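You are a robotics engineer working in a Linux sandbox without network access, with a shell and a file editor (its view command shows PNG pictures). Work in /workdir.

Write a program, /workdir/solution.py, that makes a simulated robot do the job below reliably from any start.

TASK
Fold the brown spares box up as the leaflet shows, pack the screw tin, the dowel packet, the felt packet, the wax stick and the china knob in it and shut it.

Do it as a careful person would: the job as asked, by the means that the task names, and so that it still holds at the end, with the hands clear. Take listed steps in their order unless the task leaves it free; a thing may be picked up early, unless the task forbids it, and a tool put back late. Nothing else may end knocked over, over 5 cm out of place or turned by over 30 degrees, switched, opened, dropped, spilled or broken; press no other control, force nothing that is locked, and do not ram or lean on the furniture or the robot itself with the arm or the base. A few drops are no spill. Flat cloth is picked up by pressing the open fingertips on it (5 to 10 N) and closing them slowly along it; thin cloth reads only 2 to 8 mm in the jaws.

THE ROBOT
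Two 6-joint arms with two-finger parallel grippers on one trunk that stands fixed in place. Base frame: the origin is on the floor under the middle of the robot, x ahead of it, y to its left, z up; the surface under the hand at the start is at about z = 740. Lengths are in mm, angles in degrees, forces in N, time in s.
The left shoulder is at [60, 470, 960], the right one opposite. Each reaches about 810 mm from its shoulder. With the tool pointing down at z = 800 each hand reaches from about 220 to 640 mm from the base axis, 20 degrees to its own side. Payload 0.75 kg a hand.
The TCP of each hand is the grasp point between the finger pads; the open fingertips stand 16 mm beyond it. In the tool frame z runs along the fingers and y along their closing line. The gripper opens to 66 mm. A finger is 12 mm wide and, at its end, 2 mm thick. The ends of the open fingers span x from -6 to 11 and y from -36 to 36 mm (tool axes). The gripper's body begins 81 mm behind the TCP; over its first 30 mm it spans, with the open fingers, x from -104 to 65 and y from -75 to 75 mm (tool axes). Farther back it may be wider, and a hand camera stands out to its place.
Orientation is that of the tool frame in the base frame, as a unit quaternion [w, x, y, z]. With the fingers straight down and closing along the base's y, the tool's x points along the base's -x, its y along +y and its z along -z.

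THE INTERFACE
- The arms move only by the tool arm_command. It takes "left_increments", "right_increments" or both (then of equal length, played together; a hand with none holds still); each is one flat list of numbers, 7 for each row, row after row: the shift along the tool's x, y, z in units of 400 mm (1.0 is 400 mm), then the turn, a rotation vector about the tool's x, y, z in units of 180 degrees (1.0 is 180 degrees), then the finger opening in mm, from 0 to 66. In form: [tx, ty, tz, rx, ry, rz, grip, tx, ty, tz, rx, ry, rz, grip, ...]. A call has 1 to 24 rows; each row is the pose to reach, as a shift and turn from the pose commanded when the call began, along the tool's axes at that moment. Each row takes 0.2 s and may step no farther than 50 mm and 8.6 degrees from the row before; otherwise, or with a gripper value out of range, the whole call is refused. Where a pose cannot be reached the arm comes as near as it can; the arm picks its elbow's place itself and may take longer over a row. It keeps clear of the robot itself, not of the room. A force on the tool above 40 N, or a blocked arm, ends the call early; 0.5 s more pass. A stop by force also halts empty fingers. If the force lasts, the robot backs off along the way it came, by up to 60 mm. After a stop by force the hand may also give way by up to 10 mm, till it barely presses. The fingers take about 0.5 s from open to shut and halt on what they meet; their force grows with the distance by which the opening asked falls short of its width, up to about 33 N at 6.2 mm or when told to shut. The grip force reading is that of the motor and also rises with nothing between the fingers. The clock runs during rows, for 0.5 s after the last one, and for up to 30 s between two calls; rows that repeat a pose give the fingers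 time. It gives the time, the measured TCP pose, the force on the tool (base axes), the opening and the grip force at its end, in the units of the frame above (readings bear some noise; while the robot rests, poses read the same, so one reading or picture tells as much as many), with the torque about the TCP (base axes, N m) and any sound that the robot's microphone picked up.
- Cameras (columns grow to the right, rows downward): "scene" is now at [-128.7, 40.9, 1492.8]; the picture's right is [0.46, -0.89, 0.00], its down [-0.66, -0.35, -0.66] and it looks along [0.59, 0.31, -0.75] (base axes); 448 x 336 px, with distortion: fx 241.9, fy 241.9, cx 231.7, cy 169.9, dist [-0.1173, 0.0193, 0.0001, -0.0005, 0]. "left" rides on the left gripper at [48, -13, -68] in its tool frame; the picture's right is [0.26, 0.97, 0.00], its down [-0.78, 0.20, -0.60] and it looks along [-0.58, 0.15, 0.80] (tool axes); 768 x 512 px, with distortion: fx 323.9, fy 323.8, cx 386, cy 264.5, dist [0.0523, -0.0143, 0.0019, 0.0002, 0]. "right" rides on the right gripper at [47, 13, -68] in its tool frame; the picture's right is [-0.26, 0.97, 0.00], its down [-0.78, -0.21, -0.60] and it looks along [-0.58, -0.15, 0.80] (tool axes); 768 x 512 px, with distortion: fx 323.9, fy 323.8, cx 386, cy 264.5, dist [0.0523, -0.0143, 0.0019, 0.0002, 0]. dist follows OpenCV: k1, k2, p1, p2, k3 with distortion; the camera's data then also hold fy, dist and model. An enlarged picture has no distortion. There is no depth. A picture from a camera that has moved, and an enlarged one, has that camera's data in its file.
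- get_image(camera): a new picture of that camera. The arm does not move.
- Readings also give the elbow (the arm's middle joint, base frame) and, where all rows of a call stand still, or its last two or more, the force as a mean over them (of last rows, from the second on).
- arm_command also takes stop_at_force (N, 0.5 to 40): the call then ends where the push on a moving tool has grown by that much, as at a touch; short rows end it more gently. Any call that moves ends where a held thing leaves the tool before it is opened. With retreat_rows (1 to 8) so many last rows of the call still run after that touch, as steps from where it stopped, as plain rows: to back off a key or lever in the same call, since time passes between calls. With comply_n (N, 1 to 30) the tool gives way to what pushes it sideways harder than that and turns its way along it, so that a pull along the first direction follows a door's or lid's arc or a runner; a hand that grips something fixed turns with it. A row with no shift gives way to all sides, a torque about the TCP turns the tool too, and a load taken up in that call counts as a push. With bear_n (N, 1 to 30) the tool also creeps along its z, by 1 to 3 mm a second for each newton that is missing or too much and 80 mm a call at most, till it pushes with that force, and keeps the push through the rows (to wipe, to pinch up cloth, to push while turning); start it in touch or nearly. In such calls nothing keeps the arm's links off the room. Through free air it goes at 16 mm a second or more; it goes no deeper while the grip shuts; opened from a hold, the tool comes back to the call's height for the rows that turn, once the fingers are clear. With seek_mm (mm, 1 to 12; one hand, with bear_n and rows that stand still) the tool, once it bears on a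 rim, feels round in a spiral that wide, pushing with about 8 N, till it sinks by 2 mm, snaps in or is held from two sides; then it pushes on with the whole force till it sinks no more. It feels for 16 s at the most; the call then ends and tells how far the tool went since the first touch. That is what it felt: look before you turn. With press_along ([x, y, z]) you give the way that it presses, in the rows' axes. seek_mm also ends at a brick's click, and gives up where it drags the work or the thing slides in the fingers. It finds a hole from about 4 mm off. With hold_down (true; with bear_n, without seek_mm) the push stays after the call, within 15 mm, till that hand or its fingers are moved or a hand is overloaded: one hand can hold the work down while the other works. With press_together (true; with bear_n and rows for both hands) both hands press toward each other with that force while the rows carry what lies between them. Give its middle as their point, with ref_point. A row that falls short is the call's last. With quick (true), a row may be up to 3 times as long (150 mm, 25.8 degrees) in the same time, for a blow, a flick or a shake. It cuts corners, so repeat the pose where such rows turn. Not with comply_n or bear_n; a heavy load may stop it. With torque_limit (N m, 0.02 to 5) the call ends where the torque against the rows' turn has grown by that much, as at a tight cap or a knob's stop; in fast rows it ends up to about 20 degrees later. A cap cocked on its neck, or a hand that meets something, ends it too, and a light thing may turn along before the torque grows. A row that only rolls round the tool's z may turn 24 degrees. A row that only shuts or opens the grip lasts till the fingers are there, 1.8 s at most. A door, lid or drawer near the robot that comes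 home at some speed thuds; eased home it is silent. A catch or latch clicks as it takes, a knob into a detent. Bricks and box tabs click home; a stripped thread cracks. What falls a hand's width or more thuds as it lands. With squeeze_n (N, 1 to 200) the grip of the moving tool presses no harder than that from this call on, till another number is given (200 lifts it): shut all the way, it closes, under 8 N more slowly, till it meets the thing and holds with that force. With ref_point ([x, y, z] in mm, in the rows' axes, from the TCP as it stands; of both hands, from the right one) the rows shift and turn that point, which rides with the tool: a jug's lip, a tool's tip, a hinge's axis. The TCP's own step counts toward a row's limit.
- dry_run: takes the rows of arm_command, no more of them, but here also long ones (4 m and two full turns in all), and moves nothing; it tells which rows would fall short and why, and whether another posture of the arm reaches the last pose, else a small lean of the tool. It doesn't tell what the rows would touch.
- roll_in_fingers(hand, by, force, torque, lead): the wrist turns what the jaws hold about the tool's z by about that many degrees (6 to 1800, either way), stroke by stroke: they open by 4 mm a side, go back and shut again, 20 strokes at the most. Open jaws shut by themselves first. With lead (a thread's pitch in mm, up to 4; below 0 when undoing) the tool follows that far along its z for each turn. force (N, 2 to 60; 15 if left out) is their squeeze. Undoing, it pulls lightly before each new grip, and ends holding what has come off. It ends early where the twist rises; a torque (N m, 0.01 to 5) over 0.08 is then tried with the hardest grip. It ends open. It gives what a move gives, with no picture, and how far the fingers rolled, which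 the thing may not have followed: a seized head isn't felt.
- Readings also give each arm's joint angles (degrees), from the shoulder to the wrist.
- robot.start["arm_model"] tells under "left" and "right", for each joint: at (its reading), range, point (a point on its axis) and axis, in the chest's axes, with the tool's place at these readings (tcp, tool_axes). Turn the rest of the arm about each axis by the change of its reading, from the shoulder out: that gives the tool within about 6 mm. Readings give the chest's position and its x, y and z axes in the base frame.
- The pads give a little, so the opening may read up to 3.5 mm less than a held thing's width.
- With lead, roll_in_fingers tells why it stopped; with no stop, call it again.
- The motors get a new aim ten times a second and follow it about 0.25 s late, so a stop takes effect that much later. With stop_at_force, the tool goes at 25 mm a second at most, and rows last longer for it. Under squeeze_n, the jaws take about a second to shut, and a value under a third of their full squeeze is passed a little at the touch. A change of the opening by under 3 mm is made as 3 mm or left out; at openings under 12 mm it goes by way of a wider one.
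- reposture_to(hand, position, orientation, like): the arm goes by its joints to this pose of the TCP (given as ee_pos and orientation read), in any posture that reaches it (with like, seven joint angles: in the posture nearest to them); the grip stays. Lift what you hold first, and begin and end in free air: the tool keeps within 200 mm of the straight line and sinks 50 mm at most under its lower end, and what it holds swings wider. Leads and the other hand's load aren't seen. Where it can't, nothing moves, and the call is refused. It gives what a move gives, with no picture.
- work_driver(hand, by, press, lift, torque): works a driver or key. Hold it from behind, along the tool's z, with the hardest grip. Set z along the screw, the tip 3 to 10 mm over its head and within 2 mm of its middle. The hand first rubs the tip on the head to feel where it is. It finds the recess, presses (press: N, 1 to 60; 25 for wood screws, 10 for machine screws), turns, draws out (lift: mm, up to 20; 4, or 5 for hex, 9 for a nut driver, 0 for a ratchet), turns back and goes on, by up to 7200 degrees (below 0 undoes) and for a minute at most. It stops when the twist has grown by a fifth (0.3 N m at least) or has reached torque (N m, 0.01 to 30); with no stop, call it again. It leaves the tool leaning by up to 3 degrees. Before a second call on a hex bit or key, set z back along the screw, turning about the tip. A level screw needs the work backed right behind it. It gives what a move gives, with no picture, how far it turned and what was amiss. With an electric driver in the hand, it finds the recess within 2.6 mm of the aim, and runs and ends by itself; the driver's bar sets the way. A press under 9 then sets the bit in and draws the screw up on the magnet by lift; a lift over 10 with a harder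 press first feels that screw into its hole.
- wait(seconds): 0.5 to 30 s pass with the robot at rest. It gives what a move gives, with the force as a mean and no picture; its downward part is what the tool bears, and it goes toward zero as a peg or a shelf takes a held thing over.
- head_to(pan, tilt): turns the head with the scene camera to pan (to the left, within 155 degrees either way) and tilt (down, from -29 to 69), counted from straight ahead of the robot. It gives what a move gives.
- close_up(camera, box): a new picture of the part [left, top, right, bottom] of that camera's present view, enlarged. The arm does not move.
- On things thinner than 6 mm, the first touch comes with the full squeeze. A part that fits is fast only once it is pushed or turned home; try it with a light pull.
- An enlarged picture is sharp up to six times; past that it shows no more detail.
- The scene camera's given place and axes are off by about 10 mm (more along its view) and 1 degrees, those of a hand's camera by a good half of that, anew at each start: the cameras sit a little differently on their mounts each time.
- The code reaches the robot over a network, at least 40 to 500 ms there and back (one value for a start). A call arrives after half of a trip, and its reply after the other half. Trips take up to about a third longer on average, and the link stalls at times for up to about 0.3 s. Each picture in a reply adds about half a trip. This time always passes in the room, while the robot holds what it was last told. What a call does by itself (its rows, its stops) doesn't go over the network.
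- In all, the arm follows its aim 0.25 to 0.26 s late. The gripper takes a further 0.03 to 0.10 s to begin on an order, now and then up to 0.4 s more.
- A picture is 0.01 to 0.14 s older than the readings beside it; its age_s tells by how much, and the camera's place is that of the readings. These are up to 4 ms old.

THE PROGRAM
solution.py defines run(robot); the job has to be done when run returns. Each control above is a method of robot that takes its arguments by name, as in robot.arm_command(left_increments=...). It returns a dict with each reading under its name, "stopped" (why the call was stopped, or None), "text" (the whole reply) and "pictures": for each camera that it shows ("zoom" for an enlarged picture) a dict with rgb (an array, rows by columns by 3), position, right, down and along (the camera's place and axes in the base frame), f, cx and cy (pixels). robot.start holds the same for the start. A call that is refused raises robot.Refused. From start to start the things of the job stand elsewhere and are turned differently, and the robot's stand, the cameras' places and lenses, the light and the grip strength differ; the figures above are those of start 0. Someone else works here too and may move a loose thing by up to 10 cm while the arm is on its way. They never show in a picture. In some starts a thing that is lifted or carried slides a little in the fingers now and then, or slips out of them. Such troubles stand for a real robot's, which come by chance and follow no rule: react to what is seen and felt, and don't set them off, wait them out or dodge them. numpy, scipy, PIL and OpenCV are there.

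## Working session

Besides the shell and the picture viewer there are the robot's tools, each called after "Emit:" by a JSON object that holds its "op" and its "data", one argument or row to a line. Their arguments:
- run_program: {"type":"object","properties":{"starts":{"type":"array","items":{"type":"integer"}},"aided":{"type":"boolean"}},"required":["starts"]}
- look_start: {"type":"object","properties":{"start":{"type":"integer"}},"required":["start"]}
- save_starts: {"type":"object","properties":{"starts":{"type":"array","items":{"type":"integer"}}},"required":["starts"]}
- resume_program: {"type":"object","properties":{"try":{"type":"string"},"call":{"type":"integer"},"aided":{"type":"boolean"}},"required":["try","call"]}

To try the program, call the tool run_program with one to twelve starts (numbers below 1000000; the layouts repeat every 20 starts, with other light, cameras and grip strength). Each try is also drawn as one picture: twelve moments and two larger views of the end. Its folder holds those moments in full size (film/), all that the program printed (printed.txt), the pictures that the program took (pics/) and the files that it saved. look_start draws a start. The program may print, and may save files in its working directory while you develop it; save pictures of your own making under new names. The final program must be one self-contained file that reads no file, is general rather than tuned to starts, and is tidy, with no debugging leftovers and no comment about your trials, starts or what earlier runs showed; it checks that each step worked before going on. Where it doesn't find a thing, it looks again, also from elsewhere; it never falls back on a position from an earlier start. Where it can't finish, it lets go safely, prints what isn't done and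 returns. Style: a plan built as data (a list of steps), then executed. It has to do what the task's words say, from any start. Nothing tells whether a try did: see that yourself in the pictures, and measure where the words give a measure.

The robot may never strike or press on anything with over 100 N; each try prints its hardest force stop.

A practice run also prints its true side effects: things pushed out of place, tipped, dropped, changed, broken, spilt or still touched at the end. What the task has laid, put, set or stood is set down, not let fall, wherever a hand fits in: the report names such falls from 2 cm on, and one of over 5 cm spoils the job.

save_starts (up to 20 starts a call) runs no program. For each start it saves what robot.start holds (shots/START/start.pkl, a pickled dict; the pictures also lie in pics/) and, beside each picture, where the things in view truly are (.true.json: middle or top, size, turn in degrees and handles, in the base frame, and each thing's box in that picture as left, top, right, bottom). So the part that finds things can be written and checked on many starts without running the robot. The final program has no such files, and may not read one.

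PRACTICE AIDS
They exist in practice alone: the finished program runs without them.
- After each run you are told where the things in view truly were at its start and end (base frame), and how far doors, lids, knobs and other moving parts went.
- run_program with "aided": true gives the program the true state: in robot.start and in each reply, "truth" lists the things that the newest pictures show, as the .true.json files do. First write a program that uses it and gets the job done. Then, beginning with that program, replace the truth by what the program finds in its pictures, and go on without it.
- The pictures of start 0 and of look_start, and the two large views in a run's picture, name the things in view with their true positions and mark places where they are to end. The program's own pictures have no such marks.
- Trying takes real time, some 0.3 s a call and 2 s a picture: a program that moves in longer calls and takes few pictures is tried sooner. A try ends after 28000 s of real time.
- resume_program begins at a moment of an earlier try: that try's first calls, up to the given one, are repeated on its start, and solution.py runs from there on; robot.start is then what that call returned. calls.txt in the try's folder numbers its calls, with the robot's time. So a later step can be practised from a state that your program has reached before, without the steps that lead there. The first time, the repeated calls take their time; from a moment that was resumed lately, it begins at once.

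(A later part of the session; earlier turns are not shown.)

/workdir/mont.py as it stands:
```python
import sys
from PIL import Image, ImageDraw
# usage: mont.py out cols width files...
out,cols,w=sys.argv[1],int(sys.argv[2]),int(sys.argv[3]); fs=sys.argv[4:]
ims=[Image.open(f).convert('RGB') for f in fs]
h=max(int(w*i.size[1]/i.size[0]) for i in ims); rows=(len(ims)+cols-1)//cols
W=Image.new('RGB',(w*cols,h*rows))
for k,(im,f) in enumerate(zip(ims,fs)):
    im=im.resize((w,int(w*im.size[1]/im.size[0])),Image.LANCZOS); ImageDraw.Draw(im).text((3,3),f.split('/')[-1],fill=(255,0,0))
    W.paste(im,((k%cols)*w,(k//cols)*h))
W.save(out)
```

Emit:
{"op": "run_program", "data": {
  "starts": [500,502,501,503,504,508,509,511,514,516,518,519]
}}

```text
start 500: the program ran to its end; ended at 2409 s after 1376 calls; force stops 1, the hardest at 42 N; side effects: none; picture: runs/136_start500/film.png
truly, at the start (base frame, mm): brown spares box middle [469.0, 388.0, 741.0], turned 36.0 degrees; screw tin middle [464.0, 103.0, 753.0], turned -92.0 degrees; brown spares box inside top [468.0, 389.0, 743.0], turned 36.0 degrees; dowel packet middle [371.0, 82.0, 753.0], turned -86.0 degrees; felt packet middle [458.0, 19.0, 752.0], turned -100.0 degrees; wax stick middle [366.0, -34.0, 752.0], turned -97.0 degrees; china knob middle [457.0, -59.0, 756.0], turned -92.0 degrees; flat grey tray middle [414.0, 22.0, 745.0], turned -92.0 degrees; brown spares box left side middle [369.0, 315.0, 741.0], turned to 0.0 degrees (shut 90.0, open 0.0); brown spares box left front ear middle [432.0, 228.0, 741.0], turned to -0.0 degrees (shut 90.0, open 0.0); brown spares box left back ear middle [305.0, 402.0, 741.0], turned to 0.0 degrees (shut 90.0, open 0.0); brown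 spares box front wall middle [533.0, 300.0, 741.0], turned to -0.0 degrees (shut 90.0, open 0.0); brown spares box back wall middle [404.0, 476.0, 741.0], turned to -0.0 degrees (shut 90.0, open 0.0); brown spares box wall top middle [551.0, 275.0, 741.0], turned to -0.0 degrees (shut 90.0, open 0.0); brown spares box left lid wing middle [250.0, 496.0, 741.0], turned to 0.0 degrees (shut 90.0, open 0.0); brown spares box inner wall middle [569.0, 250.0, 741.0], turned to -0.0 degrees (shut 90.0, open 0.0)
truly, at the end (base frame, mm): brown spares box back wall middle [451.0, 487.0, 769.0], turned to 87.7 degrees (shut 90.0, open 0.0); brown spares box lid middle [452.0, 412.0, 796.0], turned to 92.4 degrees (shut 90.0, open 0.0); brown spares box left lid wing middle [360.0, 407.0, 775.0], turned to 90.3 degrees (shut 90.0, open 0.0); brown spares box left side middle [355.0, 403.0, 769.0], turned to 89.4 degrees (shut 90.0, open 0.0); brown spares box wall top middle [453.0, 326.0, 796.0], turned to 92.2 degrees (shut 90.0, open 0.0); brown spares box lid flap middle [453.0, 334.0, 773.0], turned to 87.3 degrees (shut 90.0, open 0.0); brown spares box right lid wing middle [543.0, 409.0, 775.0], turned to 91.1 degrees (shut 90.0, open 0.0); brown spares box inner wall middle [453.0, 330.0, 769.0], turned to 87.1 degrees (shut 90.0, open 0.0); brown spares box front wall middle [453.0, 323.0, 769.0], turned to 89.5 degrees (shut 90.0, open 0.0); brown spares box right side middle [549.0, 406.0, 769.0], turned to 89.4 degrees (shut 90.0, open 0.0)
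truly, parts that move: brown spares box left side turns from 90 (shut) to 0 (open) degrees: 0 at the start, 0 to 153.6 on the way, 89.4 at the end; brown spares box left front ear turns from 90 (shut) to 0 (open) degrees: -0 at the start, -44.2 to 153.8 on the way, 89.6 at the end; brown spares box left back ear turns from 90 (shut) to 0 (open) degrees: 0 at the start, -44.2 to 143.6 on the way, 89.5 at the end; brown spares box front wall turns from 90 (shut) to 0 (open) degrees: -0 at the start, -0.3 to 117 on the way, 89.5 at the end; brown spares box back wall turns from 90 (shut) to 0 (open) degrees: -0 at the start, -1.8 to 87.7 on the way, 87.7 at the end; brown spares box wall top turns from 90 (shut) to 0 (open) degrees: -0 at the start, -0 to 147.8 on the way, 92.2 at the end; brown spares box left lid wing turns from 90 (shut) to 0 (open) degrees: 0 at the start, 0 to 156.4 on the way, 90.3 at the end; brown spares box inner wall turns from 90 (shut) to 0 (open) degrees: -0 at the start, -1.8 to 106.9 on the way, 87.1 at the end
Backing off from move_part: stopped in row 7 (left hand): the held thing left the tool; the commanded pose is now the measured one
The box is folded, packed and shut.

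start 502: the program ran to its end; ended at 2573 s after 1660 calls; force stops 6, the hardest at 44 N; side effects: none; picture: runs/136_start502/film.png
truly, at the start (base frame, mm): brown spares box middle [432.0, 387.0, 741.0], turned -5.0 degrees; screw tin middle [475.0, -79.0, 753.0], turned 132.0 degrees; brown spares box inside top [432.0, 389.0, 743.0], turned -5.0 degrees; dowel packet middle [527.0, 1.0, 753.0], turned 138.0 degrees; felt packet middle [420.0, -14.0, 752.0], turned 124.0 degrees; wax stick middle [450.0, 88.0, 752.0], turned 127.0 degrees; china knob middle [366.0, 43.0, 756.0], turned 132.0 degrees; flat grey tray middle [454.0, 14.0, 745.0], turned 132.0 degrees; brown spares box left side middle [308.0, 397.0, 741.0], turned to 0.0 degrees (shut 90.0, open 0.0); brown spares box inner wall middle [418.0, 217.0, 741.0], turned to -0.0 degrees (shut 90.0, open 0.0); brown spares box left front ear middle [299.0, 290.0, 741.0], turned to -0.0 degrees (shut 90.0, open 0.0); brown spares box front wall middle [423.0, 278.0, 741.0], turned to -0.0 degrees (shut 90.0, open 0.0); brown spares box left back ear middle [317.0, 504.0, 741.0], turned to 0.0 degrees (shut 90.0, open 0.0); brown spares box back wall middle [441.0, 496.0, 741.0], turned to -0.0 degrees (shut 90.0, open 0.0); brown spares box wall top middle [420.0, 248.0, 741.0], turned to -0.0 degrees (shut 90.0, open 0.0); brown spares box right side middle [555.0, 377.0, 741.0], turned to 0.0 degrees (shut 90.0, open 0.0)
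truly, at the end (base frame, mm): brown spares box middle [460.0, 263.0, 741.0], turned -2.0 degrees; screw tin middle [427.0, 304.0, 752.0], turned 90.0 degrees; brown spares box inside top [460.0, 265.0, 743.0], turned -2.0 degrees; dowel packet middle [513.0, 297.0, 752.0], turned 95.0 degrees; felt packet middle [414.0, 240.0, 751.0], turned 90.0 degrees; wax stick middle [463.0, 287.0, 751.0], turned 88.0 degrees; china knob middle [506.0, 231.0, 755.0], turned 88.0 degrees; brown spares box lid flap middle [467.0, 472.0, 906.0], turned to 72.8 degrees (shut 90.0, open 0.0); brown spares box left lid wing middle [372.0, 429.0, 841.0], turned to 86.0 degrees (shut 90.0, open 0.0); brown spares box lid middle [466.0, 440.0, 826.0], turned to 29.9 degrees (shut 90.0, open 0.0); brown spares box right lid wing middle [559.0, 422.0, 841.0], turned to 86.0 degrees (shut 90.0, open 0.0); brown spares box left back ear middle [395.0, 347.0, 769.0], turned to 83.0 degrees (shut 90.0, open 0.0); brown spares box back wall middle [464.0, 370.0, 753.0], turned to 23.9 degrees (shut 90.0, open 0.0); brown spares box right back ear middle [530.0, 342.0, 769.0], turned to 83.0 degrees (shut 90.0, open 0.0); brown spares box left side middle [363.0, 267.0, 769.0], turned to 89.5 degrees (shut 90.0, open 0.0)
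truly, parts that move: brown spares box left side turns from 90 (shut) to 0 (open) degrees: 0 at the start, 0 to 149.1 on the way, 89.5 at the end; brown spares box inner wall turns from 90 (shut) to 0 (open) degrees: -0 at the start, -1.3 to 101.5 on the way, 85.8 at the end; brown spares box left front ear turns from 90 (shut) to 0 (open) degrees: -0 at the start, -36.9 to 151 on the way, 89.6 at the end; brown spares box front wall turns from 90 (shut) to 0 (open) degrees: -0 at the start, -0.1 to 110 on the way, 89.5 at the end; brown spares box left back ear turns from 90 (shut) to 0 (open) degrees: 0 at the start, -36.8 to 140.9 on the way, 83 at the end; brown spares box back wall turns from 90 (shut) to 0 (open) degrees: -0 at the start, -0.3 to 67.5 on the way, 23.9 at the end; brown spares box wall top turns from 90 (shut) to 0 (open) degrees: -0 at the start, -0 to 153.4 on the way, 93.4 at the end; brown spares box right side turns from 90 (shut) to 0 (open) degrees: 0 at the start, 0 to 149.1 on the way, 89.5 at the end
Backing off from tip_up: stopped in row 22 (left hand): the force on the tool passed its limit at 40 N (the readings are from after the stop); the commanded pose is now the measured one
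Backing off from shut_lid: stopped in row 3 (left hand): the force on the tool passed its limit at 44 N (the readings are from after the stop); the commanded pose is now the measured one
Backing off from shut_lid: stopped in row 4 (left hand): the force on the tool passed its limit at 40 N (the readings are from after the stop); the commanded pose is now the measured one
Backing off from shut_lid: stopped in row 4 (left hand): the force on the tool passed its limit at 40 N (the readings are from after the stop); the commanded pose is now the measured one
Backing off from shut_lid: stopped in row 4 (left hand): the force on the tool passed its limit at 42 N (the readings are from after the stop); the commanded pose is now the measured one
Backing off from shut_lid: stopped in row 4 (left hand): the force on the tool passed its limit at 41 N (the readings are from after the stop); the commanded pose is now the measured one
Not done: shut the lid, take the hand away

start 501: the program ran to its end; ended at 2821 s after 1709 calls; force stops 1, the hardest at 40 N; side effects: none; picture: runs/136_start501/film.png
truly, at the start (base frame, mm): brown spares box middle [451.0, 396.0, 741.0], turned 6.0 degrees; screw tin middle [453.0, 96.0, 753.0], turned -96.0 degrees; brown spares box inside top [451.0, 397.0, 743.0], turned 6.0 degrees; dowel packet middle [359.0, 80.0, 753.0], turned -90.0 degrees; felt packet middle [442.0, 12.0, 752.0], turned -104.0 degrees; wax stick middle [347.0, -35.0, 752.0], turned -101.0 degrees; china knob middle [437.0, -66.0, 756.0], turned -96.0 degrees; flat grey tray middle [399.0, 18.0, 745.0], turned -96.0 degrees; brown spares box left side middle [328.0, 383.0, 741.0], turned to 0.0 degrees (shut 90.0, open 0.0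); brown spares box left front ear middle [339.0, 276.0, 741.0], turned to -0.0 degrees (shut 90.0, open 0.0); brown spares box left back ear middle [317.0, 490.0, 741.0], turned to 0.0 degrees (shut 90.0, open 0.0); brown spares box front wall middle [463.0, 287.0, 741.0], turned to -0.0 degrees (shut 90.0, open 0.0); brown spares box wall top middle [466.0, 256.0, 741.0], turned to -0.0 degrees (shut 90.0, open 0.0); brown spares box inner wall middle [469.0, 226.0, 741.0], turned to -0.0 degrees (shut 90.0, open 0.0); brown spares box back wall middle [440.0, 504.0, 741.0], turned to -0.0 degrees (shut 90.0, open 0.0)
truly, at the end (base frame, mm): brown spares box left lid wing middle [360.0, 425.0, 773.0], turned to 90.5 degrees (shut 90.0, open 0.0); brown spares box lid middle [452.0, 426.0, 794.0], turned to 94.0 degrees (shut 90.0, open 0.0); brown spares box left side middle [355.0, 421.0, 769.0], turned to 89.6 degrees (shut 90.0, open 0.0); brown spares box back wall middle [453.0, 501.0, 769.0], turned to 87.8 degrees (shut 90.0, open 0.0); brown spares box wall top middle [450.0, 340.0, 796.0], turned to 91.3 degrees (shut 90.0, open 0.0); brown spares box lid flap middle [450.0, 349.0, 769.0], turned to 85.8 degrees (shut 90.0, open 0.0); brown spares box inner wall middle [450.0, 344.0, 769.0], turned to 87.9 degrees (shut 90.0, open 0.0); brown spares box front wall middle [450.0, 337.0, 769.0], turned to 89.5 degrees (shut 90.0, open 0.0); brown spares box right lid wing middle [543.0, 421.0, 773.0], turned to 90.8 degrees (shut 90.0, open 0.0); brown spares box right side middle [548.0, 417.0, 769.0], turned to 89.6 degrees (shut 90.0, open 0.0)
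truly, parts that move: brown spares box left side turns from 90 (shut) to 0 (open) degrees: 0 at the start, 0 to 153 on the way, 89.6 at the end; brown spares box left front ear turns from 90 (shut) to 0 (open) degrees: -0 at the start, -51.7 to 154.8 on the way, 89.6 at the end; brown spares box left back ear turns from 90 (shut) to 0 (open) degrees: 0 at the start, -51.6 to 140.6 on the way, 89.5 at the end; brown spares box front wall turns from 90 (shut) to 0 (open) degrees: -0 at the start, -0.1 to 114.6 on the way, 89.5 at the end; brown spares box wall top turns from 90 (shut) to 0 (open) degrees: -0 at the start, -0 to 148.7 on the way, 91.3 at the end; brown spares box inner wall turns from 90 (shut) to 0 (open) degrees: -0 at the start, -1 to 105.5 on the way, 87.9 at the end; brown spares box back wall turns from 90 (shut) to 0 (open) degrees: -0 at the start, -5.9 to 87.8 on the way, 87.8 at the end; brown spares box lid turns from 90 (shut) to 0 (open) degrees: 0 at the start, -0.1 to 94 on the way, 94 at the end
Backing off from squeeze: stopped in row 1 (left hand): the force on the tool passed its limit at 40 N (the readings are from after the stop); the commanded pose is now the measured one
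Backing off from move_part: the fingers met something above the screw tin
The box is folded, packed and shut.

start 503: the program ran to its end; ended at 2537 s after 1429 calls; force stops 0; side effects: none; picture: runs/136_start503/film.png
truly, at the start (base frame, mm): brown spares box middle [455.0, 399.0, 741.0], turned -17.0 degrees; screw tin middle [462.0, 111.0, 753.0], turned -85.0 degrees; brown spares box inside top [456.0, 400.0, 743.0], turned -17.0 degrees; dowel packet middle [373.0, 78.0, 753.0], turned -79.0 degrees; felt packet middle [468.0, 27.0, 752.0], turned -93.0 degrees; wax stick middle [384.0, -38.0, 752.0], turned -90.0 degrees; china knob middle [477.0, -51.0, 756.0], turned -85.0 degrees; flat grey tray middle [424.0, 24.0, 745.0], turned -85.0 degrees; brown spares box left side middle [336.0, 434.0, 741.0], turned to 0.0 degrees (shut 90.0, open 0.0); brown spares box left front ear middle [305.0, 331.0, 741.0], turned to -0.0 degrees (shut 90.0, open 0.0); brown spares box front wall middle [424.0, 294.0, 741.0], turned to -0.0 degrees (shut 90.0, open 0.0); brown spares box left back ear middle [367.0, 537.0, 741.0], turned to 0.0 degrees (shut 90.0, open 0.0); brown spares box wall top middle [415.0, 264.0, 741.0], turned to -0.0 degrees (shut 90.0, open 0.0); brown spares box back wall middle [486.0, 503.0, 741.0], turned to -0.0 degrees (shut 90.0, open 0.0); brown spares box inner wall middle [406.0, 235.0, 741.0], turned to -0.0 degrees (shut 90.0, open 0.0); brown spares box right side middle [574.0, 363.0, 741.0], turned to 0.0 degrees (shut 90.0, open 0.0)
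truly, at the end (base frame, mm): brown spares box left lid wing middle [358.0, 422.0, 775.0], turned to 90.6 degrees (shut 90.0, open 0.0); brown spares box lid middle [450.0, 425.0, 796.0], turned to 92.5 degrees (shut 90.0, open 0.0); brown spares box back wall middle [451.0, 501.0, 769.0], turned to 87.9 degrees (shut 90.0, open 0.0); brown spares box left side middle [353.0, 419.0, 769.0], turned to 89.4 degrees (shut 90.0, open 0.0); brown spares box wall top middle [449.0, 339.0, 796.0], turned to 91.7 degrees (shut 90.0, open 0.0); brown spares box lid flap middle [449.0, 348.0, 772.0], turned to 87.3 degrees (shut 90.0, open 0.0); brown spares box inner wall middle [449.0, 343.0, 769.0], turned to 87.6 degrees (shut 90.0, open 0.0); brown spares box right lid wing middle [541.0, 421.0, 775.0], turned to 91.1 degrees (shut 90.0, open 0.0); brown spares box front wall middle [449.0, 336.0, 769.0], turned to 89.5 degrees (shut 90.0, open 0.0); brown spares box right side middle [547.0, 417.0, 769.0], turned to 89.4 degrees (shut 90.0, open 0.0)
truly, parts that move: brown spares box left side turns from 90 (shut) to 0 (open) degrees: 0 at the start, 0 to 148.3 on the way, 89.4 at the end; brown spares box left front ear turns from 90 (shut) to 0 (open) degrees: -0 at the start, -33.7 to 149.1 on the way, 89.6 at the end; brown spares box front wall turns from 90 (shut) to 0 (open) degrees: -0 at the start, -0.1 to 107.2 on the way, 89.5 at the end; brown spares box left back ear turns from 90 (shut) to 0 (open) degrees: 0 at the start, -33.6 to 141.2 on the way, 89.5 at the end; brown spares box wall top turns from 90 (shut) to 0 (open) degrees: -0 at the start, -0.1 to 151.5 on the way, 91.7 at the end; brown spares box back wall turns from 90 (shut) to 0 (open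) degrees: -0 at the start, -0.4 to 87.9 on the way, 87.9 at the end; brown spares box inner wall turns from 90 (shut) to 0 (open) degrees: -0 at the start, -1.2 to 102.9 on the way, 87.6 at the end; brown spares box right side turns from 90 (shut) to 0 (open) degrees: 0 at the start, 0 to 149.4 on the way, 89.4 at the end
The box is folded, packed and shut.

start 504: the program ran to its end; ended at 2553 s after 1468 calls; force stops 0; side effects: none; picture: runs/136_start504/film.png
truly, at the start (base frame, mm): brown spares box middle [479.0, 398.0, 741.0], turned -7.0 degrees; screw tin middle [487.0, -39.0, 753.0], turned 176.0 degrees; brown spares box inside top [479.0, 400.0, 743.0], turned -7.0 degrees; dowel packet middle [469.0, 54.0, 753.0], turned -178.0 degrees; felt packet middle [403.0, -32.0, 752.0], turned 168.0 degrees; wax stick middle [353.0, 62.0, 752.0], turned 171.0 degrees; china knob middle [325.0, -28.0, 756.0], turned 176.0 degrees; flat grey tray middle [408.0, 12.0, 745.0], turned 176.0 degrees; brown spares box left side middle [355.0, 413.0, 741.0], turned to 0.0 degrees (shut 90.0, open 0.0); brown spares box left front ear middle [342.0, 306.0, 741.0], turned to -0.0 degrees (shut 90.0, open 0.0); brown spares box inner wall middle [458.0, 229.0, 741.0], turned to -0.0 degrees (shut 90.0, open 0.0); brown spares box front wall middle [465.0, 289.0, 741.0], turned to -0.0 degrees (shut 90.0, open 0.0); brown spares box left back ear middle [369.0, 520.0, 741.0], turned to 0.0 degrees (shut 90.0, open 0.0); brown spares box back wall middle [492.0, 506.0, 741.0], turned to -0.0 degrees (shut 90.0, open 0.0); brown spares box wall top middle [461.0, 259.0, 741.0], turned to -0.0 degrees (shut 90.0, open 0.0); brown spares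 box right side middle [602.0, 383.0, 741.0], turned to 0.0 degrees (shut 90.0, open 0.0)
truly, at the end (base frame, mm): brown spares box back wall middle [446.0, 502.0, 769.0], turned to 87.7 degrees (shut 90.0, open 0.0); brown spares box left lid wing middle [355.0, 422.0, 774.0], turned to 89.6 degrees (shut 90.0, open 0.0); brown spares box lid middle [447.0, 427.0, 795.0], turned to 93.2 degrees (shut 90.0, open 0.0); brown spares box left side middle [351.0, 418.0, 769.0], turned to 89.5 degrees (shut 90.0, open 0.0); brown spares box wall top middle [449.0, 341.0, 796.0], turned to 93.0 degrees (shut 90.0, open 0.0); brown spares box lid flap middle [449.0, 349.0, 771.0], turned to 86.6 degrees (shut 90.0, open 0.0); brown spares box right lid wing middle [540.0, 425.0, 774.0], turned to 88.5 degrees (shut 90.0, open 0.0); brown spares box inner wall middle [449.0, 345.0, 769.0], turned to 86.2 degrees (shut 90.0, open 0.0); brown spares box front wall middle [449.0, 338.0, 769.0], turned to 89.5 degrees (shut 90.0, open 0.0); brown spares box right side middle [544.0, 421.0, 769.0], turned to 89.5 degrees (shut 90.0, open 0.0)
truly, parts that move: brown spares box left side turns from 90 (shut) to 0 (open) degrees: 0 at the start, 0 to 148.8 on the way, 89.5 at the end; brown spares box left front ear turns from 90 (shut) to 0 (open) degrees: -0 at the start, -36.4 to 152.3 on the way, 89.6 at the end; brown spares box inner wall turns from 90 (shut) to 0 (open) degrees: -0 at the start, -2.6 to 101.9 on the way, 86.2 at the end; brown spares box front wall turns from 90 (shut) to 0 (open) degrees: -0 at the start, -0.1 to 114.7 on the way, 89.5 at the end; brown spares box left back ear turns from 90 (shut) to 0 (open) degrees: 0 at the start, -36.4 to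 141.6 on the way, 89.5 at the end; brown spares box back wall turns from 90 (shut) to 0 (open) degrees: -0 at the start, -0.3 to 87.7 on the way, 87.7 at the end; brown spares box wall top turns from 90 (shut) to 0 (open) degrees: -0 at the start, -0 to 151 on the way, 93 at the end; brown spares box right side turns from 90 (shut) to 0 (open) degrees: 0 at the start, 0 to 150 on the way, 89.5 at the end
The box is folded, packed and shut.

start 508: the program ran to its end; ended at 3232 s after 2162 calls; force stops 2, the hardest at 40 N; side effects: none; picture: runs/136_start508/film.png
truly, at the start (base frame, mm): brown spares box middle [398.0, 423.0, 741.0], turned -24.0 degrees; screw tin middle [463.0, 124.0, 753.0], turned -100.0 degrees; brown spares box inside top [399.0, 424.0, 743.0], turned -24.0 degrees; dowel packet middle [368.0, 116.0, 753.0], turned -94.0 degrees; felt packet middle [446.0, 41.0, 752.0], turned -108.0 degrees; wax stick middle [348.0, 2.0, 752.0], turned -105.0 degrees; china knob middle [434.0, -36.0, 756.0], turned -100.0 degrees; brown spares box front wall middle [353.0, 323.0, 741.0], turned to -0.0 degrees (shut 90.0, open 0.0); brown spares box wall top middle [341.0, 295.0, 741.0], turned to -0.0 degrees (shut 90.0, open 0.0); brown spares box right front ear middle [467.0, 274.0, 741.0], turned to -0.0 degrees (shut 90.0, open 0.0); brown spares box inner wall middle [328.0, 267.0, 741.0], turned to -0.0 degrees (shut 90.0, open 0.0); brown spares box right side middle [511.0, 372.0, 741.0], turned to 0.0 degrees (shut 90.0, open 0.0); brown spares box left front ear middle [241.0, 375.0, 741.0], turned to -0.0 degrees (shut 90.0, open 0.0); brown spares box left side middle [285.0, 473.0, 741.0], turned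 to 0.0 degrees (shut 90.0, open 0.0); brown spares box back wall middle [443.0, 522.0, 741.0], turned to -0.0 degrees (shut 90.0, open 0.0); brown spares box right back ear middle [555.0, 470.0, 741.0], turned to 0.0 degrees (shut 90.0, open 0.0)
truly, at the end (base frame, mm): brown spares box lid middle [403.0, 448.0, 796.0], turned to 92.5 degrees (shut 90.0, open 0.0); brown spares box back wall middle [401.0, 523.0, 769.0], turned to 87.8 degrees (shut 90.0, open 0.0); brown spares box left lid wing middle [311.0, 442.0, 775.0], turned to 88.1 degrees (shut 90.0, open 0.0); brown spares box left side middle [307.0, 438.0, 769.0], turned to 89.3 degrees (shut 90.0, open 0.0); brown spares box wall top middle [406.0, 362.0, 796.0], turned to 91.1 degrees (shut 90.0, open 0.0); brown spares box right lid wing middle [496.0, 447.0, 775.0], turned to 89.2 degrees (shut 90.0, open 0.0); brown spares box lid flap middle [406.0, 371.0, 773.0], turned to 87.2 degrees (shut 90.0, open 0.0); brown spares box right side middle [500.0, 444.0, 769.0], turned to 89.3 degrees (shut 90.0, open 0.0); brown spares box inner wall middle [406.0, 366.0, 769.0], turned to 88.1 degrees (shut 90.0, open 0.0); brown spares box front wall middle [406.0, 359.0, 769.0], turned to 89.5 degrees (shut 90.0, open 0.0)
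truly, parts that move: brown spares box front wall turns from 90 (shut) to 0 (open) degrees: -0 at the start, -0.4 to 112 on the way, 89.5 at the end; brown spares box wall top turns from 90 (shut) to 0 (open) degrees: -0 at the start, -0 to 146.3 on the way, 91.1 at the end; brown spares box right front ear turns from 90 (shut) to 0 (open) degrees: -0 at the start, -29.6 to 151 on the way, 89.6 at the end; brown spares box inner wall turns from 90 (shut) to 0 (open) degrees: -0 at the start, -2.9 to 102.8 on the way, 88.1 at the end; brown spares box right side turns from 90 (shut) to 0 (open) degrees: 0 at the start, 0 to 148.9 on the way, 89.3 at the end; brown spares box left front ear turns from 90 (shut) to 0 (open) degrees: -0 at the start, -28.7 to 150.9 on the way, 89.6 at the end; brown spares box left side turns from 90 (shut) to 0 (open) degrees: 0 at the start, 0 to 147.2 on the way, 89.3 at the end; brown spares box back wall turns from 90 (shut) to 0 (open) degrees: -0 at the start, -0.4 to 87.8 on the way, 87.8 at the end
The box is folded, packed and shut.

start 509: the program ran to its end; ended at 2397 s after 1502 calls; force stops 0; side effects: none; picture: runs/136_start509/film.png
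truly, at the start (base frame, mm): brown spares box middle [380.0, 404.0, 741.0], turned 23.0 degrees; screw tin middle [378.0, -69.0, 753.0], turned 113.0 degrees; brown spares box inside top [379.0, 405.0, 743.0], turned 23.0 degrees; dowel packet middle [453.0, -11.0, 753.0], turned 119.0 degrees; felt packet middle [347.0, 10.0, 752.0], turned 105.0 degrees; wax stick middle [408.0, 96.0, 752.0], turned 108.0 degrees; china knob middle [314.0, 81.0, 756.0], turned 113.0 degrees; flat grey tray middle [388.0, 25.0, 745.0], turned 113.0 degrees; brown spares box front wall middle [423.0, 303.0, 741.0], turned to -0.0 degrees (shut 90.0, open 0.0); brown spares box left side middle [266.0, 355.0, 741.0], turned to 0.0 degrees (shut 90.0, open 0.0); brown spares box wall top middle [435.0, 275.0, 741.0], turned to -0.0 degrees (shut 90.0, open 0.0); brown spares box left front ear middle [308.0, 256.0, 741.0], turned to -0.0 degrees (shut 90.0, open 0.0); brown spares box inner wall middle [447.0, 247.0, 741.0], turned to -0.0 degrees (shut 90.0, open 0.0); brown spares box back wall middle [337.0, 504.0, 741.0], turned to -0.0 degrees (shut 90.0, open 0.0); brown spares box right side middle [494.0, 452.0, 741.0], turned to -0.0 degrees (shut 90.0, open 0.0); brown spares box left back ear middle [223.0, 454.0, 741.0], turned to 0.0 degrees (shut 90.0, open 0.0)
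truly, at the end (base frame, mm): brown spares box lid middle [399.0, 433.0, 796.0], turned to 91.9 degrees (shut 90.0, open 0.0); brown spares box back wall middle [398.0, 509.0, 769.0], turned to 88.5 degrees (shut 90.0, open 0.0); brown spares box left lid wing middle [307.0, 429.0, 775.0], turned to 89.5 degrees (shut 90.0, open 0.0); brown spares box left side middle [302.0, 426.0, 769.0], turned to 89.3 degrees (shut 90.0, open 0.0); brown spares box wall top middle [400.0, 349.0, 796.0], turned to 90.6 degrees (shut 90.0, open 0.0); brown spares box right lid wing middle [491.0, 432.0, 775.0], turned to 90.0 degrees (shut 90.0, open 0.0); brown spares box right side middle [496.0, 428.0, 769.0], turned to 89.3 degrees (shut 90.0, open 0.0); brown spares box lid flap middle [400.0, 357.0, 772.0], turned to 88.0 degrees (shut 90.0, open 0.0); brown spares box front wall middle [400.0, 345.0, 769.0], turned to 89.5 degrees (shut 90.0, open 0.0)
truly, parts that move: brown spares box front wall turns from 90 (shut) to 0 (open) degrees: -0 at the start, -0.1 to 109.9 on the way, 89.5 at the end; brown spares box left side turns from 90 (shut) to 0 (open) degrees: 0 at the start, 0 to 148.3 on the way, 89.3 at the end; brown spares box wall top turns from 90 (shut) to 0 (open) degrees: -0 at the start, -0 to 144.5 on the way, 90.6 at the end; brown spares box left front ear turns from 90 (shut) to 0 (open) degrees: -0 at the start, -33.9 to 151.7 on the way, 89.6 at the end; brown spares box inner wall turns from 90 (shut) to 0 (open) degrees: -0 at the start, -1.4 to 104.7 on the way, 88.7 at the end; brown spares box back wall turns from 90 (shut) to 0 (open) degrees: -0 at the start, -0.4 to 88.5 on the way, 88.5 at the end; brown spares box right side turns from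 90 (shut) to 0 (open) degrees: -0 at the start, -0 to 149 on the way, 89.3 at the end; brown spares box left back ear turns from 90 (shut) to 0 (open) degrees: 0 at the start, -33.9 to 142.5 on the way, 89.5 at the end
The box is folded, packed and shut.

start 511: the program ran to its end; ended at 2644 s after 1467 calls; force stops 0; side effects: none; picture: runs/136_start511/film.png
truly, at the start (base frame, mm): brown spares box middle [449.0, 404.0, 741.0], turned 11.0 degrees; screw tin middle [489.0, -63.0, 753.0], turned 160.0 degrees; brown spares box inside top [448.0, 405.0, 743.0], turned 11.0 degrees; dowel packet middle [497.0, 32.0, 753.0], turned 166.0 degrees; felt packet middle [410.0, -33.0, 752.0], turned 152.0 degrees; wax stick middle [388.0, 71.0, 752.0], turned 155.0 degrees; china knob middle [336.0, -8.0, 756.0], turned 160.0 degrees; flat grey tray middle [427.0, 8.0, 745.0], turned 160.0 degrees; brown spares box left side middle [327.0, 381.0, 741.0], turned to 0.0 degrees (shut 90.0, open 0.0); brown spares box back wall middle [429.0, 511.0, 741.0], turned to -0.0 degrees (shut 90.0, open 0.0); brown spares box left back ear middle [307.0, 486.0, 741.0], turned to 0.0 degrees (shut 90.0, open 0.0); brown spares box front wall middle [469.0, 296.0, 741.0], turned to -0.0 degrees (shut 90.0, open 0.0); brown spares box left front ear middle [347.0, 275.0, 741.0], turned to -0.0 degrees (shut 90.0, open 0.0); brown spares box wall top middle [475.0, 266.0, 741.0], turned to -0.0 degrees (shut 90.0, open 0.0); brown spares box right side middle [571.0, 427.0, 741.0], turned to 0.0 degrees (shut 90.0, open 0.0); brown spares box lid middle [409.0, 613.0, 741.0], turned to 0.0 degrees (shut 90.0, open 0.0)
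truly, at the end (base frame, mm): brown spares box lid middle [445.0, 432.0, 796.0], turned to 92.7 degrees (shut 90.0, open 0.0); brown spares box left lid wing middle [353.0, 428.0, 774.0], turned to 90.8 degrees (shut 90.0, open 0.0); brown spares box back wall middle [444.0, 508.0, 769.0], turned to 87.9 degrees (shut 90.0, open 0.0); brown spares box left side middle [348.0, 424.0, 769.0], turned to 89.4 degrees (shut 90.0, open 0.0); brown spares box wall top middle [446.0, 347.0, 796.0], turned to 91.6 degrees (shut 90.0, open 0.0); brown spares box lid flap middle [446.0, 355.0, 772.0], turned to 87.1 degrees (shut 90.0, open 0.0); brown spares box right lid wing middle [537.0, 430.0, 774.0], turned to 90.9 degrees (shut 90.0, open 0.0); brown spares box inner wall middle [446.0, 351.0, 769.0], turned to 87.7 degrees (shut 90.0, open 0.0); brown spares box front wall middle [446.0, 343.0, 769.0], turned to 89.5 degrees (shut 90.0, open 0.0); brown spares box right side middle [542.0, 426.0, 769.0], turned to 89.4 degrees (shut 90.0, open 0.0)
truly, parts that move: brown spares box left side turns from 90 (shut) to 0 (open) degrees: 0 at the start, 0 to 148.8 on the way, 89.4 at the end; brown spares box back wall turns from 90 (shut) to 0 (open) degrees: -0 at the start, -0.2 to 87.9 on the way, 87.9 at the end; brown spares box left back ear turns from 90 (shut) to 0 (open) degrees: 0 at the start, -37.3 to 144.1 on the way, 89.5 at the end; brown spares box front wall turns from 90 (shut) to 0 (open) degrees: -0 at the start, -0.1 to 112.6 on the way, 89.5 at the end; brown spares box left front ear turns from 90 (shut) to 0 (open) degrees: -0 at the start, -37.4 to 149.1 on the way, 89.6 at the end; brown spares box wall top turns from 90 (shut) to 0 (open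) degrees: -0 at the start, -0 to 151 on the way, 91.6 at the end; brown spares box right side turns from 90 (shut) to 0 (open) degrees: 0 at the start, -0.1 to 149.7 on the way, 89.4 at the end; brown spares box lid turns from 90 (shut) to 0 (open) degrees: 0 at the start, 0 to 92.7 on the way, 92.7 at the end
The box is folded, packed and shut.

start 514: the program ran to its end; ended at 2466 s after 1408 calls; force stops 0; side effects: spares tray was pushed out of place; picture: runs/136_start514/film.png
truly, at the start (base frame, mm): brown spares box middle [429.0, 404.0, 741.0], turned -11.0 degrees; screw tin middle [460.0, 99.0, 753.0], turned -87.0 degrees; brown spares box inside top [429.0, 406.0, 743.0], turned -11.0 degrees; dowel packet middle [369.0, 69.0, 753.0], turned -81.0 degrees; felt packet middle [462.0, 14.0, 752.0], turned -95.0 degrees; wax stick middle [375.0, -47.0, 752.0], turned -92.0 degrees; china knob middle [468.0, -64.0, 756.0], turned -87.0 degrees; brown spares box left side middle [306.0, 427.0, 741.0], turned to 0.0 degrees (shut 90.0, open 0.0); brown spares box back wall middle [449.0, 512.0, 741.0], turned to -0.0 degrees (shut 90.0, open 0.0); brown spares box left back ear middle [326.0, 533.0, 741.0], turned to 0.0 degrees (shut 90.0, open 0.0); brown spares box front wall middle [409.0, 297.0, 741.0], turned to -0.0 degrees (shut 90.0, open 0.0); brown spares box left front ear middle [287.0, 321.0, 741.0], turned to -0.0 degrees (shut 90.0, open 0.0); brown spares box wall top middle [403.0, 267.0, 741.0], turned to -0.0 degrees (shut 90.0, open 0.0); brown spares box right side middle [551.0, 382.0, 741.0], turned to 0.0 degrees (shut 90.0, open 0.0); brown spares box right back ear middle [570.0, 487.0, 741.0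], turned to 0.0 degrees (shut 90.0, open 0.0); brown spares box inner wall middle [397.0, 237.0, 741.0], turned to -0.0 degrees (shut 90.0, open 0.0)
truly, at the end (base frame, mm): brown spares box middle [448.0, 426.0, 741.0], turned -1.0 degrees; screw tin middle [412.0, 467.0, 753.0], turned -134.0 degrees; brown spares box inside top [448.0, 428.0, 743.0], turned -1.0 degrees; dowel packet middle [496.0, 456.0, 752.0], turned -91.0 degrees; felt packet middle [407.0, 389.0, 751.0], turned -90.0 degrees; wax stick middle [452.0, 429.0, 751.0], turned -90.0 degrees; china knob middle [438.0, 75.0, 756.0], turned -86.0 degrees; brown spares box left lid wing middle [359.0, 620.0, 821.0], turned to 91.1 degrees (shut 90.0, open 0.0); brown spares box lid flap middle [452.0, 689.0, 858.0], turned to 71.4 degrees (shut 90.0, open 0.0); brown spares box lid middle [451.0, 625.0, 800.0], turned to 2.3 degrees (shut 90.0, open 0.0); brown spares box left back ear middle [382.0, 508.0, 769.0], turned to 83.6 degrees (shut 90.0, open 0.0); brown spares box left side middle [351.0, 427.0, 769.0], turned to 89.6 degrees (shut 90.0, open 0.0); brown spares box right lid wing middle [543.0, 617.0, 821.0], turned to 90.5 degrees (shut 90.0, open 0.0); brown spares box back wall middle [450.0, 532.0, 753.0], turned to 25.2 degrees (shut 90.0, open 0.0); brown spares box right back ear middle [517.0, 506.0, 769.0], turned to 83.6 degrees (shut 90.0, open 0.0); brown spares box wall top middle [447.0, 347.0, 796.0], turned to 94.4 degrees (shut 90.0, open 0.0)
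truly, parts that move: brown spares box left side turns from 90 (shut) to 0 (open) degrees: 0 at the start, 0 to 150.3 on the way, 89.6 at the end; brown spares box back wall turns from 90 (shut) to 0 (open) degrees: -0 at the start, -0.2 to 84.3 on the way, 25.2 at the end; brown spares box left back ear turns from 90 (shut) to 0 (open) degrees: 0 at the start, -41.6 to 142.8 on the way, 83.6 at the end; brown spares box front wall turns from 90 (shut) to 0 (open) degrees: -0 at the start, -0.1 to 110.2 on the way, 89.5 at the end; brown spares box left front ear turns from 90 (shut) to 0 (open) degrees: -0 at the start, -41.6 to 150.6 on the way, 89.6 at the end; brown spares box wall top turns from 90 (shut) to 0 (open) degrees: -0 at the start, -0 to 152.2 on the way, 94.4 at the end; brown spares box right side turns from 90 (shut) to 0 (open) degrees: 0 at the start, 0 to 148.5 on the way, 89.6 at the end; brown spares box right back ear turns from 90 (shut) to 0 (open) degrees: 0 at the start, -28.5 to 144.8 on the way, 83.6 at the end
Backing off from move_part: the dowel packet is not between the fingers
Not done: pack the china knob, check that all is in the box, put the tray back, shut the lid, take the hand away

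start 516: the program ran to its end; ended at 2702 s after 1579 calls; force stops 0; side effects: none; picture: runs/136_start516/film.png
truly, at the start (base frame, mm): brown spares box middle [448.0, 349.0, 741.0], turned -3.0 degrees; screw tin middle [406.0, 44.0, 753.0], turned -19.0 degrees; brown spares box inside top [448.0, 351.0, 743.0], turned -3.0 degrees; dowel packet middle [400.0, -51.0, 753.0], turned -13.0 degrees; felt packet middle [486.0, 15.0, 752.0], turned -27.0 degrees; wax stick middle [510.0, -88.0, 752.0], turned -24.0 degrees; china knob middle [560.0, -8.0, 756.0], turned -19.0 degrees; flat grey tray middle [470.0, -26.0, 745.0], turned -19.0 degrees; brown spares box left front ear middle [319.0, 247.0, 741.0], turned to -0.0 degrees (shut 90.0, open 0.0); brown spares box front wall middle [443.0, 240.0, 741.0], turned to -0.0 degrees (shut 90.0, open 0.0); brown spares box wall top middle [441.0, 209.0, 741.0], turned to -0.0 degrees (shut 90.0, open 0.0); brown spares box left side middle [324.0, 355.0, 741.0], turned to 0.0 degrees (shut 90.0, open 0.0); brown spares box inner wall middle [440.0, 179.0, 741.0], turned to -0.0 degrees (shut 90.0, open 0.0); brown spares box left back ear middle [329.0, 462.0, 741.0], turned to 0.0 degrees (shut 90.0, open 0.0); brown spares box right front ear middle [567.0, 236.0, 741.0], turned to -0.0 degrees (shut 90.0, open 0.0); brown spares box back wall middle [453.0, 458.0, 741.0], turned to -0.0 degrees (shut 90.0, open 0.0)
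truly, at the end (base frame, mm): brown spares box back wall middle [451.0, 452.0, 769.0], turned to 87.7 degrees (shut 90.0, open 0.0); brown spares box lid middle [451.0, 376.0, 796.0], turned to 92.7 degrees (shut 90.0, open 0.0); brown spares box left lid wing middle [358.0, 373.0, 775.0], turned to 88.7 degrees (shut 90.0, open 0.0); brown spares box left side middle [354.0, 369.0, 769.0], turned to 89.5 degrees (shut 90.0, open 0.0); brown spares box wall top middle [451.0, 291.0, 796.0], turned to 91.2 degrees (shut 90.0, open 0.0); brown spares box right lid wing middle [542.0, 373.0, 775.0], turned to 90.5 degrees (shut 90.0, open 0.0); brown spares box lid flap middle [451.0, 299.0, 772.0], turned to 87.1 degrees (shut 90.0, open 0.0); brown spares box right side middle [547.0, 369.0, 769.0], turned to 89.5 degrees (shut 90.0, open 0.0); brown spares box inner wall middle [451.0, 294.0, 769.0], turned to 88.1 degrees (shut 90.0, open 0.0); brown spares box front wall middle [451.0, 287.0, 769.0], turned to 89.5 degrees (shut 90.0, open 0.0)
truly, parts that move: brown spares box left front ear turns from 90 (shut) to 0 (open) degrees: -0 at the start, -40.1 to 151.2 on the way, 89.6 at the end; brown spares box front wall turns from 90 (shut) to 0 (open) degrees: -0 at the start, -0.1 to 108.3 on the way, 89.5 at the end; brown spares box wall top turns from 90 (shut) to 0 (open) degrees: -0 at the start, -0 to 149.8 on the way, 91.2 at the end; brown spares box left side turns from 90 (shut) to 0 (open) degrees: 0 at the start, 0 to 149.7 on the way, 89.5 at the end; brown spares box inner wall turns from 90 (shut) to 0 (open) degrees: -0 at the start, -1.1 to 106.3 on the way, 88.1 at the end; brown spares box left back ear turns from 90 (shut) to 0 (open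) degrees: 0 at the start, -40.1 to 143.4 on the way, 89.5 at the end; brown spares box right front ear turns from 90 (shut) to 0 (open) degrees: -0 at the start, -33.3 to 151.3 on the way, 89.6 at the end; brown spares box back wall turns from 90 (shut) to 0 (open) degrees: -0 at the start, -0.3 to 87.7 on the way, 87.7 at the end
The box is folded, packed and shut.

start 518: the program ran to its end; ended at 2831 s after 1584 calls; force stops 0; side effects: none; picture: runs/136_start518/film.png
truly, at the start (base frame, mm): brown spares box middle [489.0, 378.0, 741.0], turned 15.0 degrees; screw tin middle [372.0, -31.0, 753.0], turned 68.0 degrees; brown spares box inside top [489.0, 379.0, 743.0], turned 15.0 degrees; dowel packet middle [466.0, -43.0, 753.0], turned 74.0 degrees; felt packet middle [406.0, 47.0, 752.0], turned 60.0 degrees; wax stick middle [510.0, 65.0, 752.0], turned 63.0 degrees; china knob middle [433.0, 120.0, 756.0], turned 68.0 degrees; flat grey tray middle [446.0, 29.0, 745.0], turned 68.0 degrees; brown spares box left front ear middle [397.0, 242.0, 741.0], turned to -0.0 degrees (shut 90.0, open 0.0); brown spares box left side middle [369.0, 346.0, 741.0], turned to 0.0 degrees (shut 90.0, open 0.0); brown spares box front wall middle [517.0, 272.0, 741.0], turned to -0.0 degrees (shut 90.0, open 0.0); brown spares box wall top middle [525.0, 242.0, 741.0], turned to -0.0 degrees (shut 90.0, open 0.0); brown spares box left back ear middle [342.0, 450.0, 741.0], turned to 0.0 degrees (shut 90.0, open 0.0); brown spares box inner wall middle [533.0, 213.0, 741.0], turned to -0.0 degrees (shut 90.0, open 0.0); brown spares box back wall middle [461.0, 483.0, 741.0], turned to -0.0 degrees (shut 90.0, open 0.0)
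truly, at the end (base frame, mm): brown spares box back wall middle [451.0, 481.0, 769.0], turned to 87.8 degrees (shut 90.0, open 0.0); brown spares box left lid wing middle [360.0, 402.0, 774.0], turned to 90.4 degrees (shut 90.0, open 0.0); brown spares box lid middle [452.0, 405.0, 795.0], turned to 93.4 degrees (shut 90.0, open 0.0); brown spares box left side middle [355.0, 398.0, 769.0], turned to 89.5 degrees (shut 90.0, open 0.0); brown spares box wall top middle [452.0, 320.0, 796.0], turned to 92.3 degrees (shut 90.0, open 0.0); brown spares box lid flap middle [452.0, 328.0, 770.0], turned to 86.4 degrees (shut 90.0, open 0.0); brown spares box right lid wing middle [544.0, 403.0, 774.0], turned to 88.1 degrees (shut 90.0, open 0.0); brown spares box inner wall middle [452.0, 324.0, 769.0], turned to 87.0 degrees (shut 90.0, open 0.0); brown spares box front wall middle [452.0, 317.0, 769.0], turned to 89.5 degrees (shut 90.0, open 0.0); brown spares box right side middle [548.0, 399.0, 769.0], turned to 89.5 degrees (shut 90.0, open 0.0)
truly, parts that move: brown spares box left front ear turns from 90 (shut) to 0 (open) degrees: -0 at the start, -46.5 to 148.4 on the way, 89.6 at the end; brown spares box left side turns from 90 (shut) to 0 (open) degrees: 0 at the start, 0 to 151.4 on the way, 89.5 at the end; brown spares box front wall turns from 90 (shut) to 0 (open) degrees: -0 at the start, -0.5 to 112.1 on the way, 89.5 at the end; brown spares box wall top turns from 90 (shut) to 0 (open) degrees: -0 at the start, -0 to 150.4 on the way, 92.3 at the end; brown spares box left back ear turns from 90 (shut) to 0 (open) degrees: 0 at the start, -46.4 to 143.3 on the way, 89.5 at the end; brown spares box inner wall turns from 90 (shut) to 0 (open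) degrees: -0 at the start, -2.3 to 108.2 on the way, 87 at the end; brown spares box back wall turns from 90 (shut) to 0 (open) degrees: -0 at the start, -3.1 to 87.8 on the way, 87.8 at the end; brown spares box left lid wing turns from 90 (shut) to 0 (open) degrees: 0 at the start, 0 to 156.2 on the way, 90.4 at the end
The box is folded, packed and shut.

start 519: the program ran to its end; ended at 2413 s after 1457 calls; force stops 0; side effects: none; picture: runs/136_start519/film.png
truly, at the start (base frame, mm): brown spares box middle [458.0, 397.0, 741.0], turned -9.0 degrees; screw tin middle [477.0, 126.0, 753.0], turned -90.0 degrees; brown spares box inside top [459.0, 399.0, 743.0], turned -9.0 degrees; dowel packet middle [385.0, 101.0, 753.0], turned -84.0 degrees; felt packet middle [475.0, 41.0, 752.0], turned -98.0 degrees; wax stick middle [385.0, -15.0, 752.0], turned -95.0 degrees; china knob middle [477.0, -37.0, 756.0], turned -90.0 degrees; flat grey tray middle [431.0, 43.0, 745.0], turned -90.0 degrees; brown spares box left front ear middle [320.0, 309.0, 741.0], turned to -0.0 degrees (shut 90.0, open 0.0); brown spares box left side middle [336.0, 416.0, 741.0], turned to 0.0 degrees (shut 90.0, open 0.0); brown spares box inner wall middle [432.0, 228.0, 741.0], turned to -0.0 degrees (shut 90.0, open 0.0); brown spares box front wall middle [442.0, 289.0, 741.0], turned to -0.0 degrees (shut 90.0, open 0.0); brown spares box wall top middle [437.0, 258.0, 741.0], turned to -0.0 degrees (shut 90.0, open 0.0); brown spares box left back ear middle [352.0, 522.0, 741.0], turned to 0.0 degrees (shut 90.0, open 0.0); brown spares box back wall middle [475.0, 505.0, 741.0], turned to -0.0 degrees (shut 90.0, open 0.0); brown spares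 box right front ear middle [565.0, 272.0, 741.0], turned to -0.0 degrees (shut 90.0, open 0.0)
truly, at the end (base frame, mm): brown spares box left lid wing middle [357.0, 423.0, 774.0], turned to 90.1 degrees (shut 90.0, open 0.0); brown spares box lid middle [449.0, 427.0, 795.0], turned to 93.0 degrees (shut 90.0, open 0.0); brown spares box back wall middle [448.0, 503.0, 769.0], turned to 87.7 degrees (shut 90.0, open 0.0); brown spares box left side middle [352.0, 419.0, 769.0], turned to 89.4 degrees (shut 90.0, open 0.0); brown spares box wall top middle [449.0, 341.0, 796.0], turned to 91.0 degrees (shut 90.0, open 0.0); brown spares box lid flap middle [449.0, 350.0, 771.0], turned to 86.8 degrees (shut 90.0, open 0.0); brown spares box right lid wing middle [540.0, 424.0, 774.0], turned to 92.1 degrees (shut 90.0, open 0.0); brown spares box inner wall middle [449.0, 345.0, 769.0], turned to 88.3 degrees (shut 90.0, open 0.0); brown spares box front wall middle [449.0, 338.0, 769.0], turned to 89.5 degrees (shut 90.0, open 0.0); brown spares box right side middle [545.0, 420.0, 769.0], turned to 89.4 degrees (shut 90.0, open 0.0)
truly, parts that move: brown spares box left front ear turns from 90 (shut) to 0 (open) degrees: -0 at the start, -27.9 to 151.9 on the way, 89.6 at the end; brown spares box left side turns from 90 (shut) to 0 (open) degrees: 0 at the start, 0 to 146.7 on the way, 89.4 at the end; brown spares box inner wall turns from 90 (shut) to 0 (open) degrees: -0 at the start, -2.1 to 109.4 on the way, 88.3 at the end; brown spares box front wall turns from 90 (shut) to 0 (open) degrees: -0 at the start, -0.1 to 112.6 on the way, 89.5 at the end; brown spares box wall top turns from 90 (shut) to 0 (open) degrees: -0 at the start, -0 to 150.8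 on the way, 91 at the end; brown spares box left back ear turns from 90 (shut) to 0 (open) degrees: 0 at the start, -27.9 to 142.8 on the way, 89.5 at the end; brown spares box back wall turns from 90 (shut) to 0 (open) degrees: -0 at the start, -0.4 to 87.7 on the way, 87.7 at the end; brown spares box right front ear turns from 90 (shut) to 0 (open) degrees: -0 at the start, -37 to 152.2 on the way, 89.6 at the end
The box is folded, packed and shut.
```

```bash
cd /workdir; cmp solution.py old/final_e.py && echo same; f=$(ls -v runs/136_start514/pics/*_left.png | tail -16); python3 mont.py /tmp/m514.png 4 440 $f; f=$(ls -v runs/136_start502/pics/*_left.png | tail -36 | awk 'NR%2==1'); python3 mont.py /tmp/m502.png 5 360 $f; tail -130 runs/136_start502/calls.txt | awk '{printf "%s %s %s | ", $1,$2,substr($4,1,3)}'
```

```text
same
1531 2335.5 arm | 1532 2338.9 arm | 1533 2340.8 rep | 1534 2341.9 wai | 1535 2342.0 get | 1536 2343.8 rep | 1537 2344.9 wai | 1538 2345.0 get | 1539 2347.8 rep | 1540 2348.9 wai | 1541 2349.0 get | 1542 2357.4 rep | 1543 2359.1 arm | 1544 2360.7 arm | 1545 2364.3 arm | 1546 2365.4 wai | 1547 2368.2 arm | 1548 2370.0 arm | 1549 2371.2 arm | 1550 2372.4 arm | 1551 2373.7 rep | 1552 2374.8 wai | 1553 2374.9 get | 1554 2376.8 rep | 1555 2377.9 wai | 1556 2378.0 get | 1557 2380.8 rep | 1558 2381.8 wai | 1559 2381.9 get | 1560 2383.7 arm | 1561 2386.2 rep | 1562 2387.5 arm | 1563 2389.1 arm | 1564 2390.7 arm | 1565 2394.0 arm | 1566 2396.1 arm | 1567 2397.7 arm | 1568 2402.3 arm | 1569 2404.4 arm | 1570 2405.8 arm | 1571 2409.2 arm | 1572 2411.0 rep | 1573 2412.1 wai | 1574 2412.2 get | 1575 2414.1 rep | 1576 2415.2 wai | 1577 2415.3 get | 1578 2418.1 rep | 1579 2419.2 wai | 1580 2419.3 get | 1581 2427.3 rep | 1582 2429.0 arm | 1583 2430.6 arm |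 1584 2434.4 arm | 1585 2435.5 wai | 1586 2438.3 arm | 1587 2439.7 arm | 1588 2440.9 arm | 1589 2442.1 arm | 1590 2443.4 rep | 1591 2444.5 wai | 1592 2444.6 get | 1593 2446.5 rep | 1594 2447.6 wai | 1595 2447.7 get | 1596 2450.5 rep | 1597 2451.6 wai | 1598 2451.7 get | 1599 2453.6 arm | 1600 2456.1 rep | 1601 2457.3 arm | 1602 2458.9 arm | 1603 2460.5 arm | 1604 2463.5 arm | 1605 2465.1 arm | 1606 2466.7 arm | 1607 2471.9 arm | 1608 2473.9 arm | 1609 2475.3 arm | 1610 2478.8 arm | 1611 2480.6 rep | 1612 2481.7 wai | 1613 2481.8 get | 1614 2483.6 rep | 1615 2484.7 wai | 1616 2484.8 get | 1617 2487.6 rep | 1618 2488.7 wai | 1619 2488.8 get | 1620 2497.0 rep | 1621 2498.6 arm | 1622 2500.2 arm | 1623 2503.8 arm | 1624 2504.9 wai | 1625 2507.7 arm | 1626 2509.1 arm | 1627 2510.3 arm | 1628 2511.6 arm | 1629 2513.1 rep | 1630 2514.2 wai | 1631 2514.3 get | 1632 2516.2 rep | 1633 2517.3 wai | 1634 2517.4 get | 1635 2520.2 rep | 1636 2521.3 wai | 1637 2521.4 get | 1638 2523.2 arm | 1639 2525.7 rep | 1640 2526.9 arm | 1641 2528.5 arm | 1642 2530.1 arm | 1643 2533.2 arm | 1644 2535.3 arm | 1645 2537.0 arm | 1646 2542.1 arm | 1647 2544.1 arm | 1648 2545.8 arm | 1649 2549.3 arm | 1650 2551.3 rep | 1651 2552.4 wai | 1652 2552.5 get | 1653 2554.3 rep | 1654 2555.4 wai | 1655 2555.5 get | 1656 2558.3 rep | 1657 2559.4 wai | 1658 2559.5 get | 1659 2570.7 arm | 1660 2573.0 rep | 
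```

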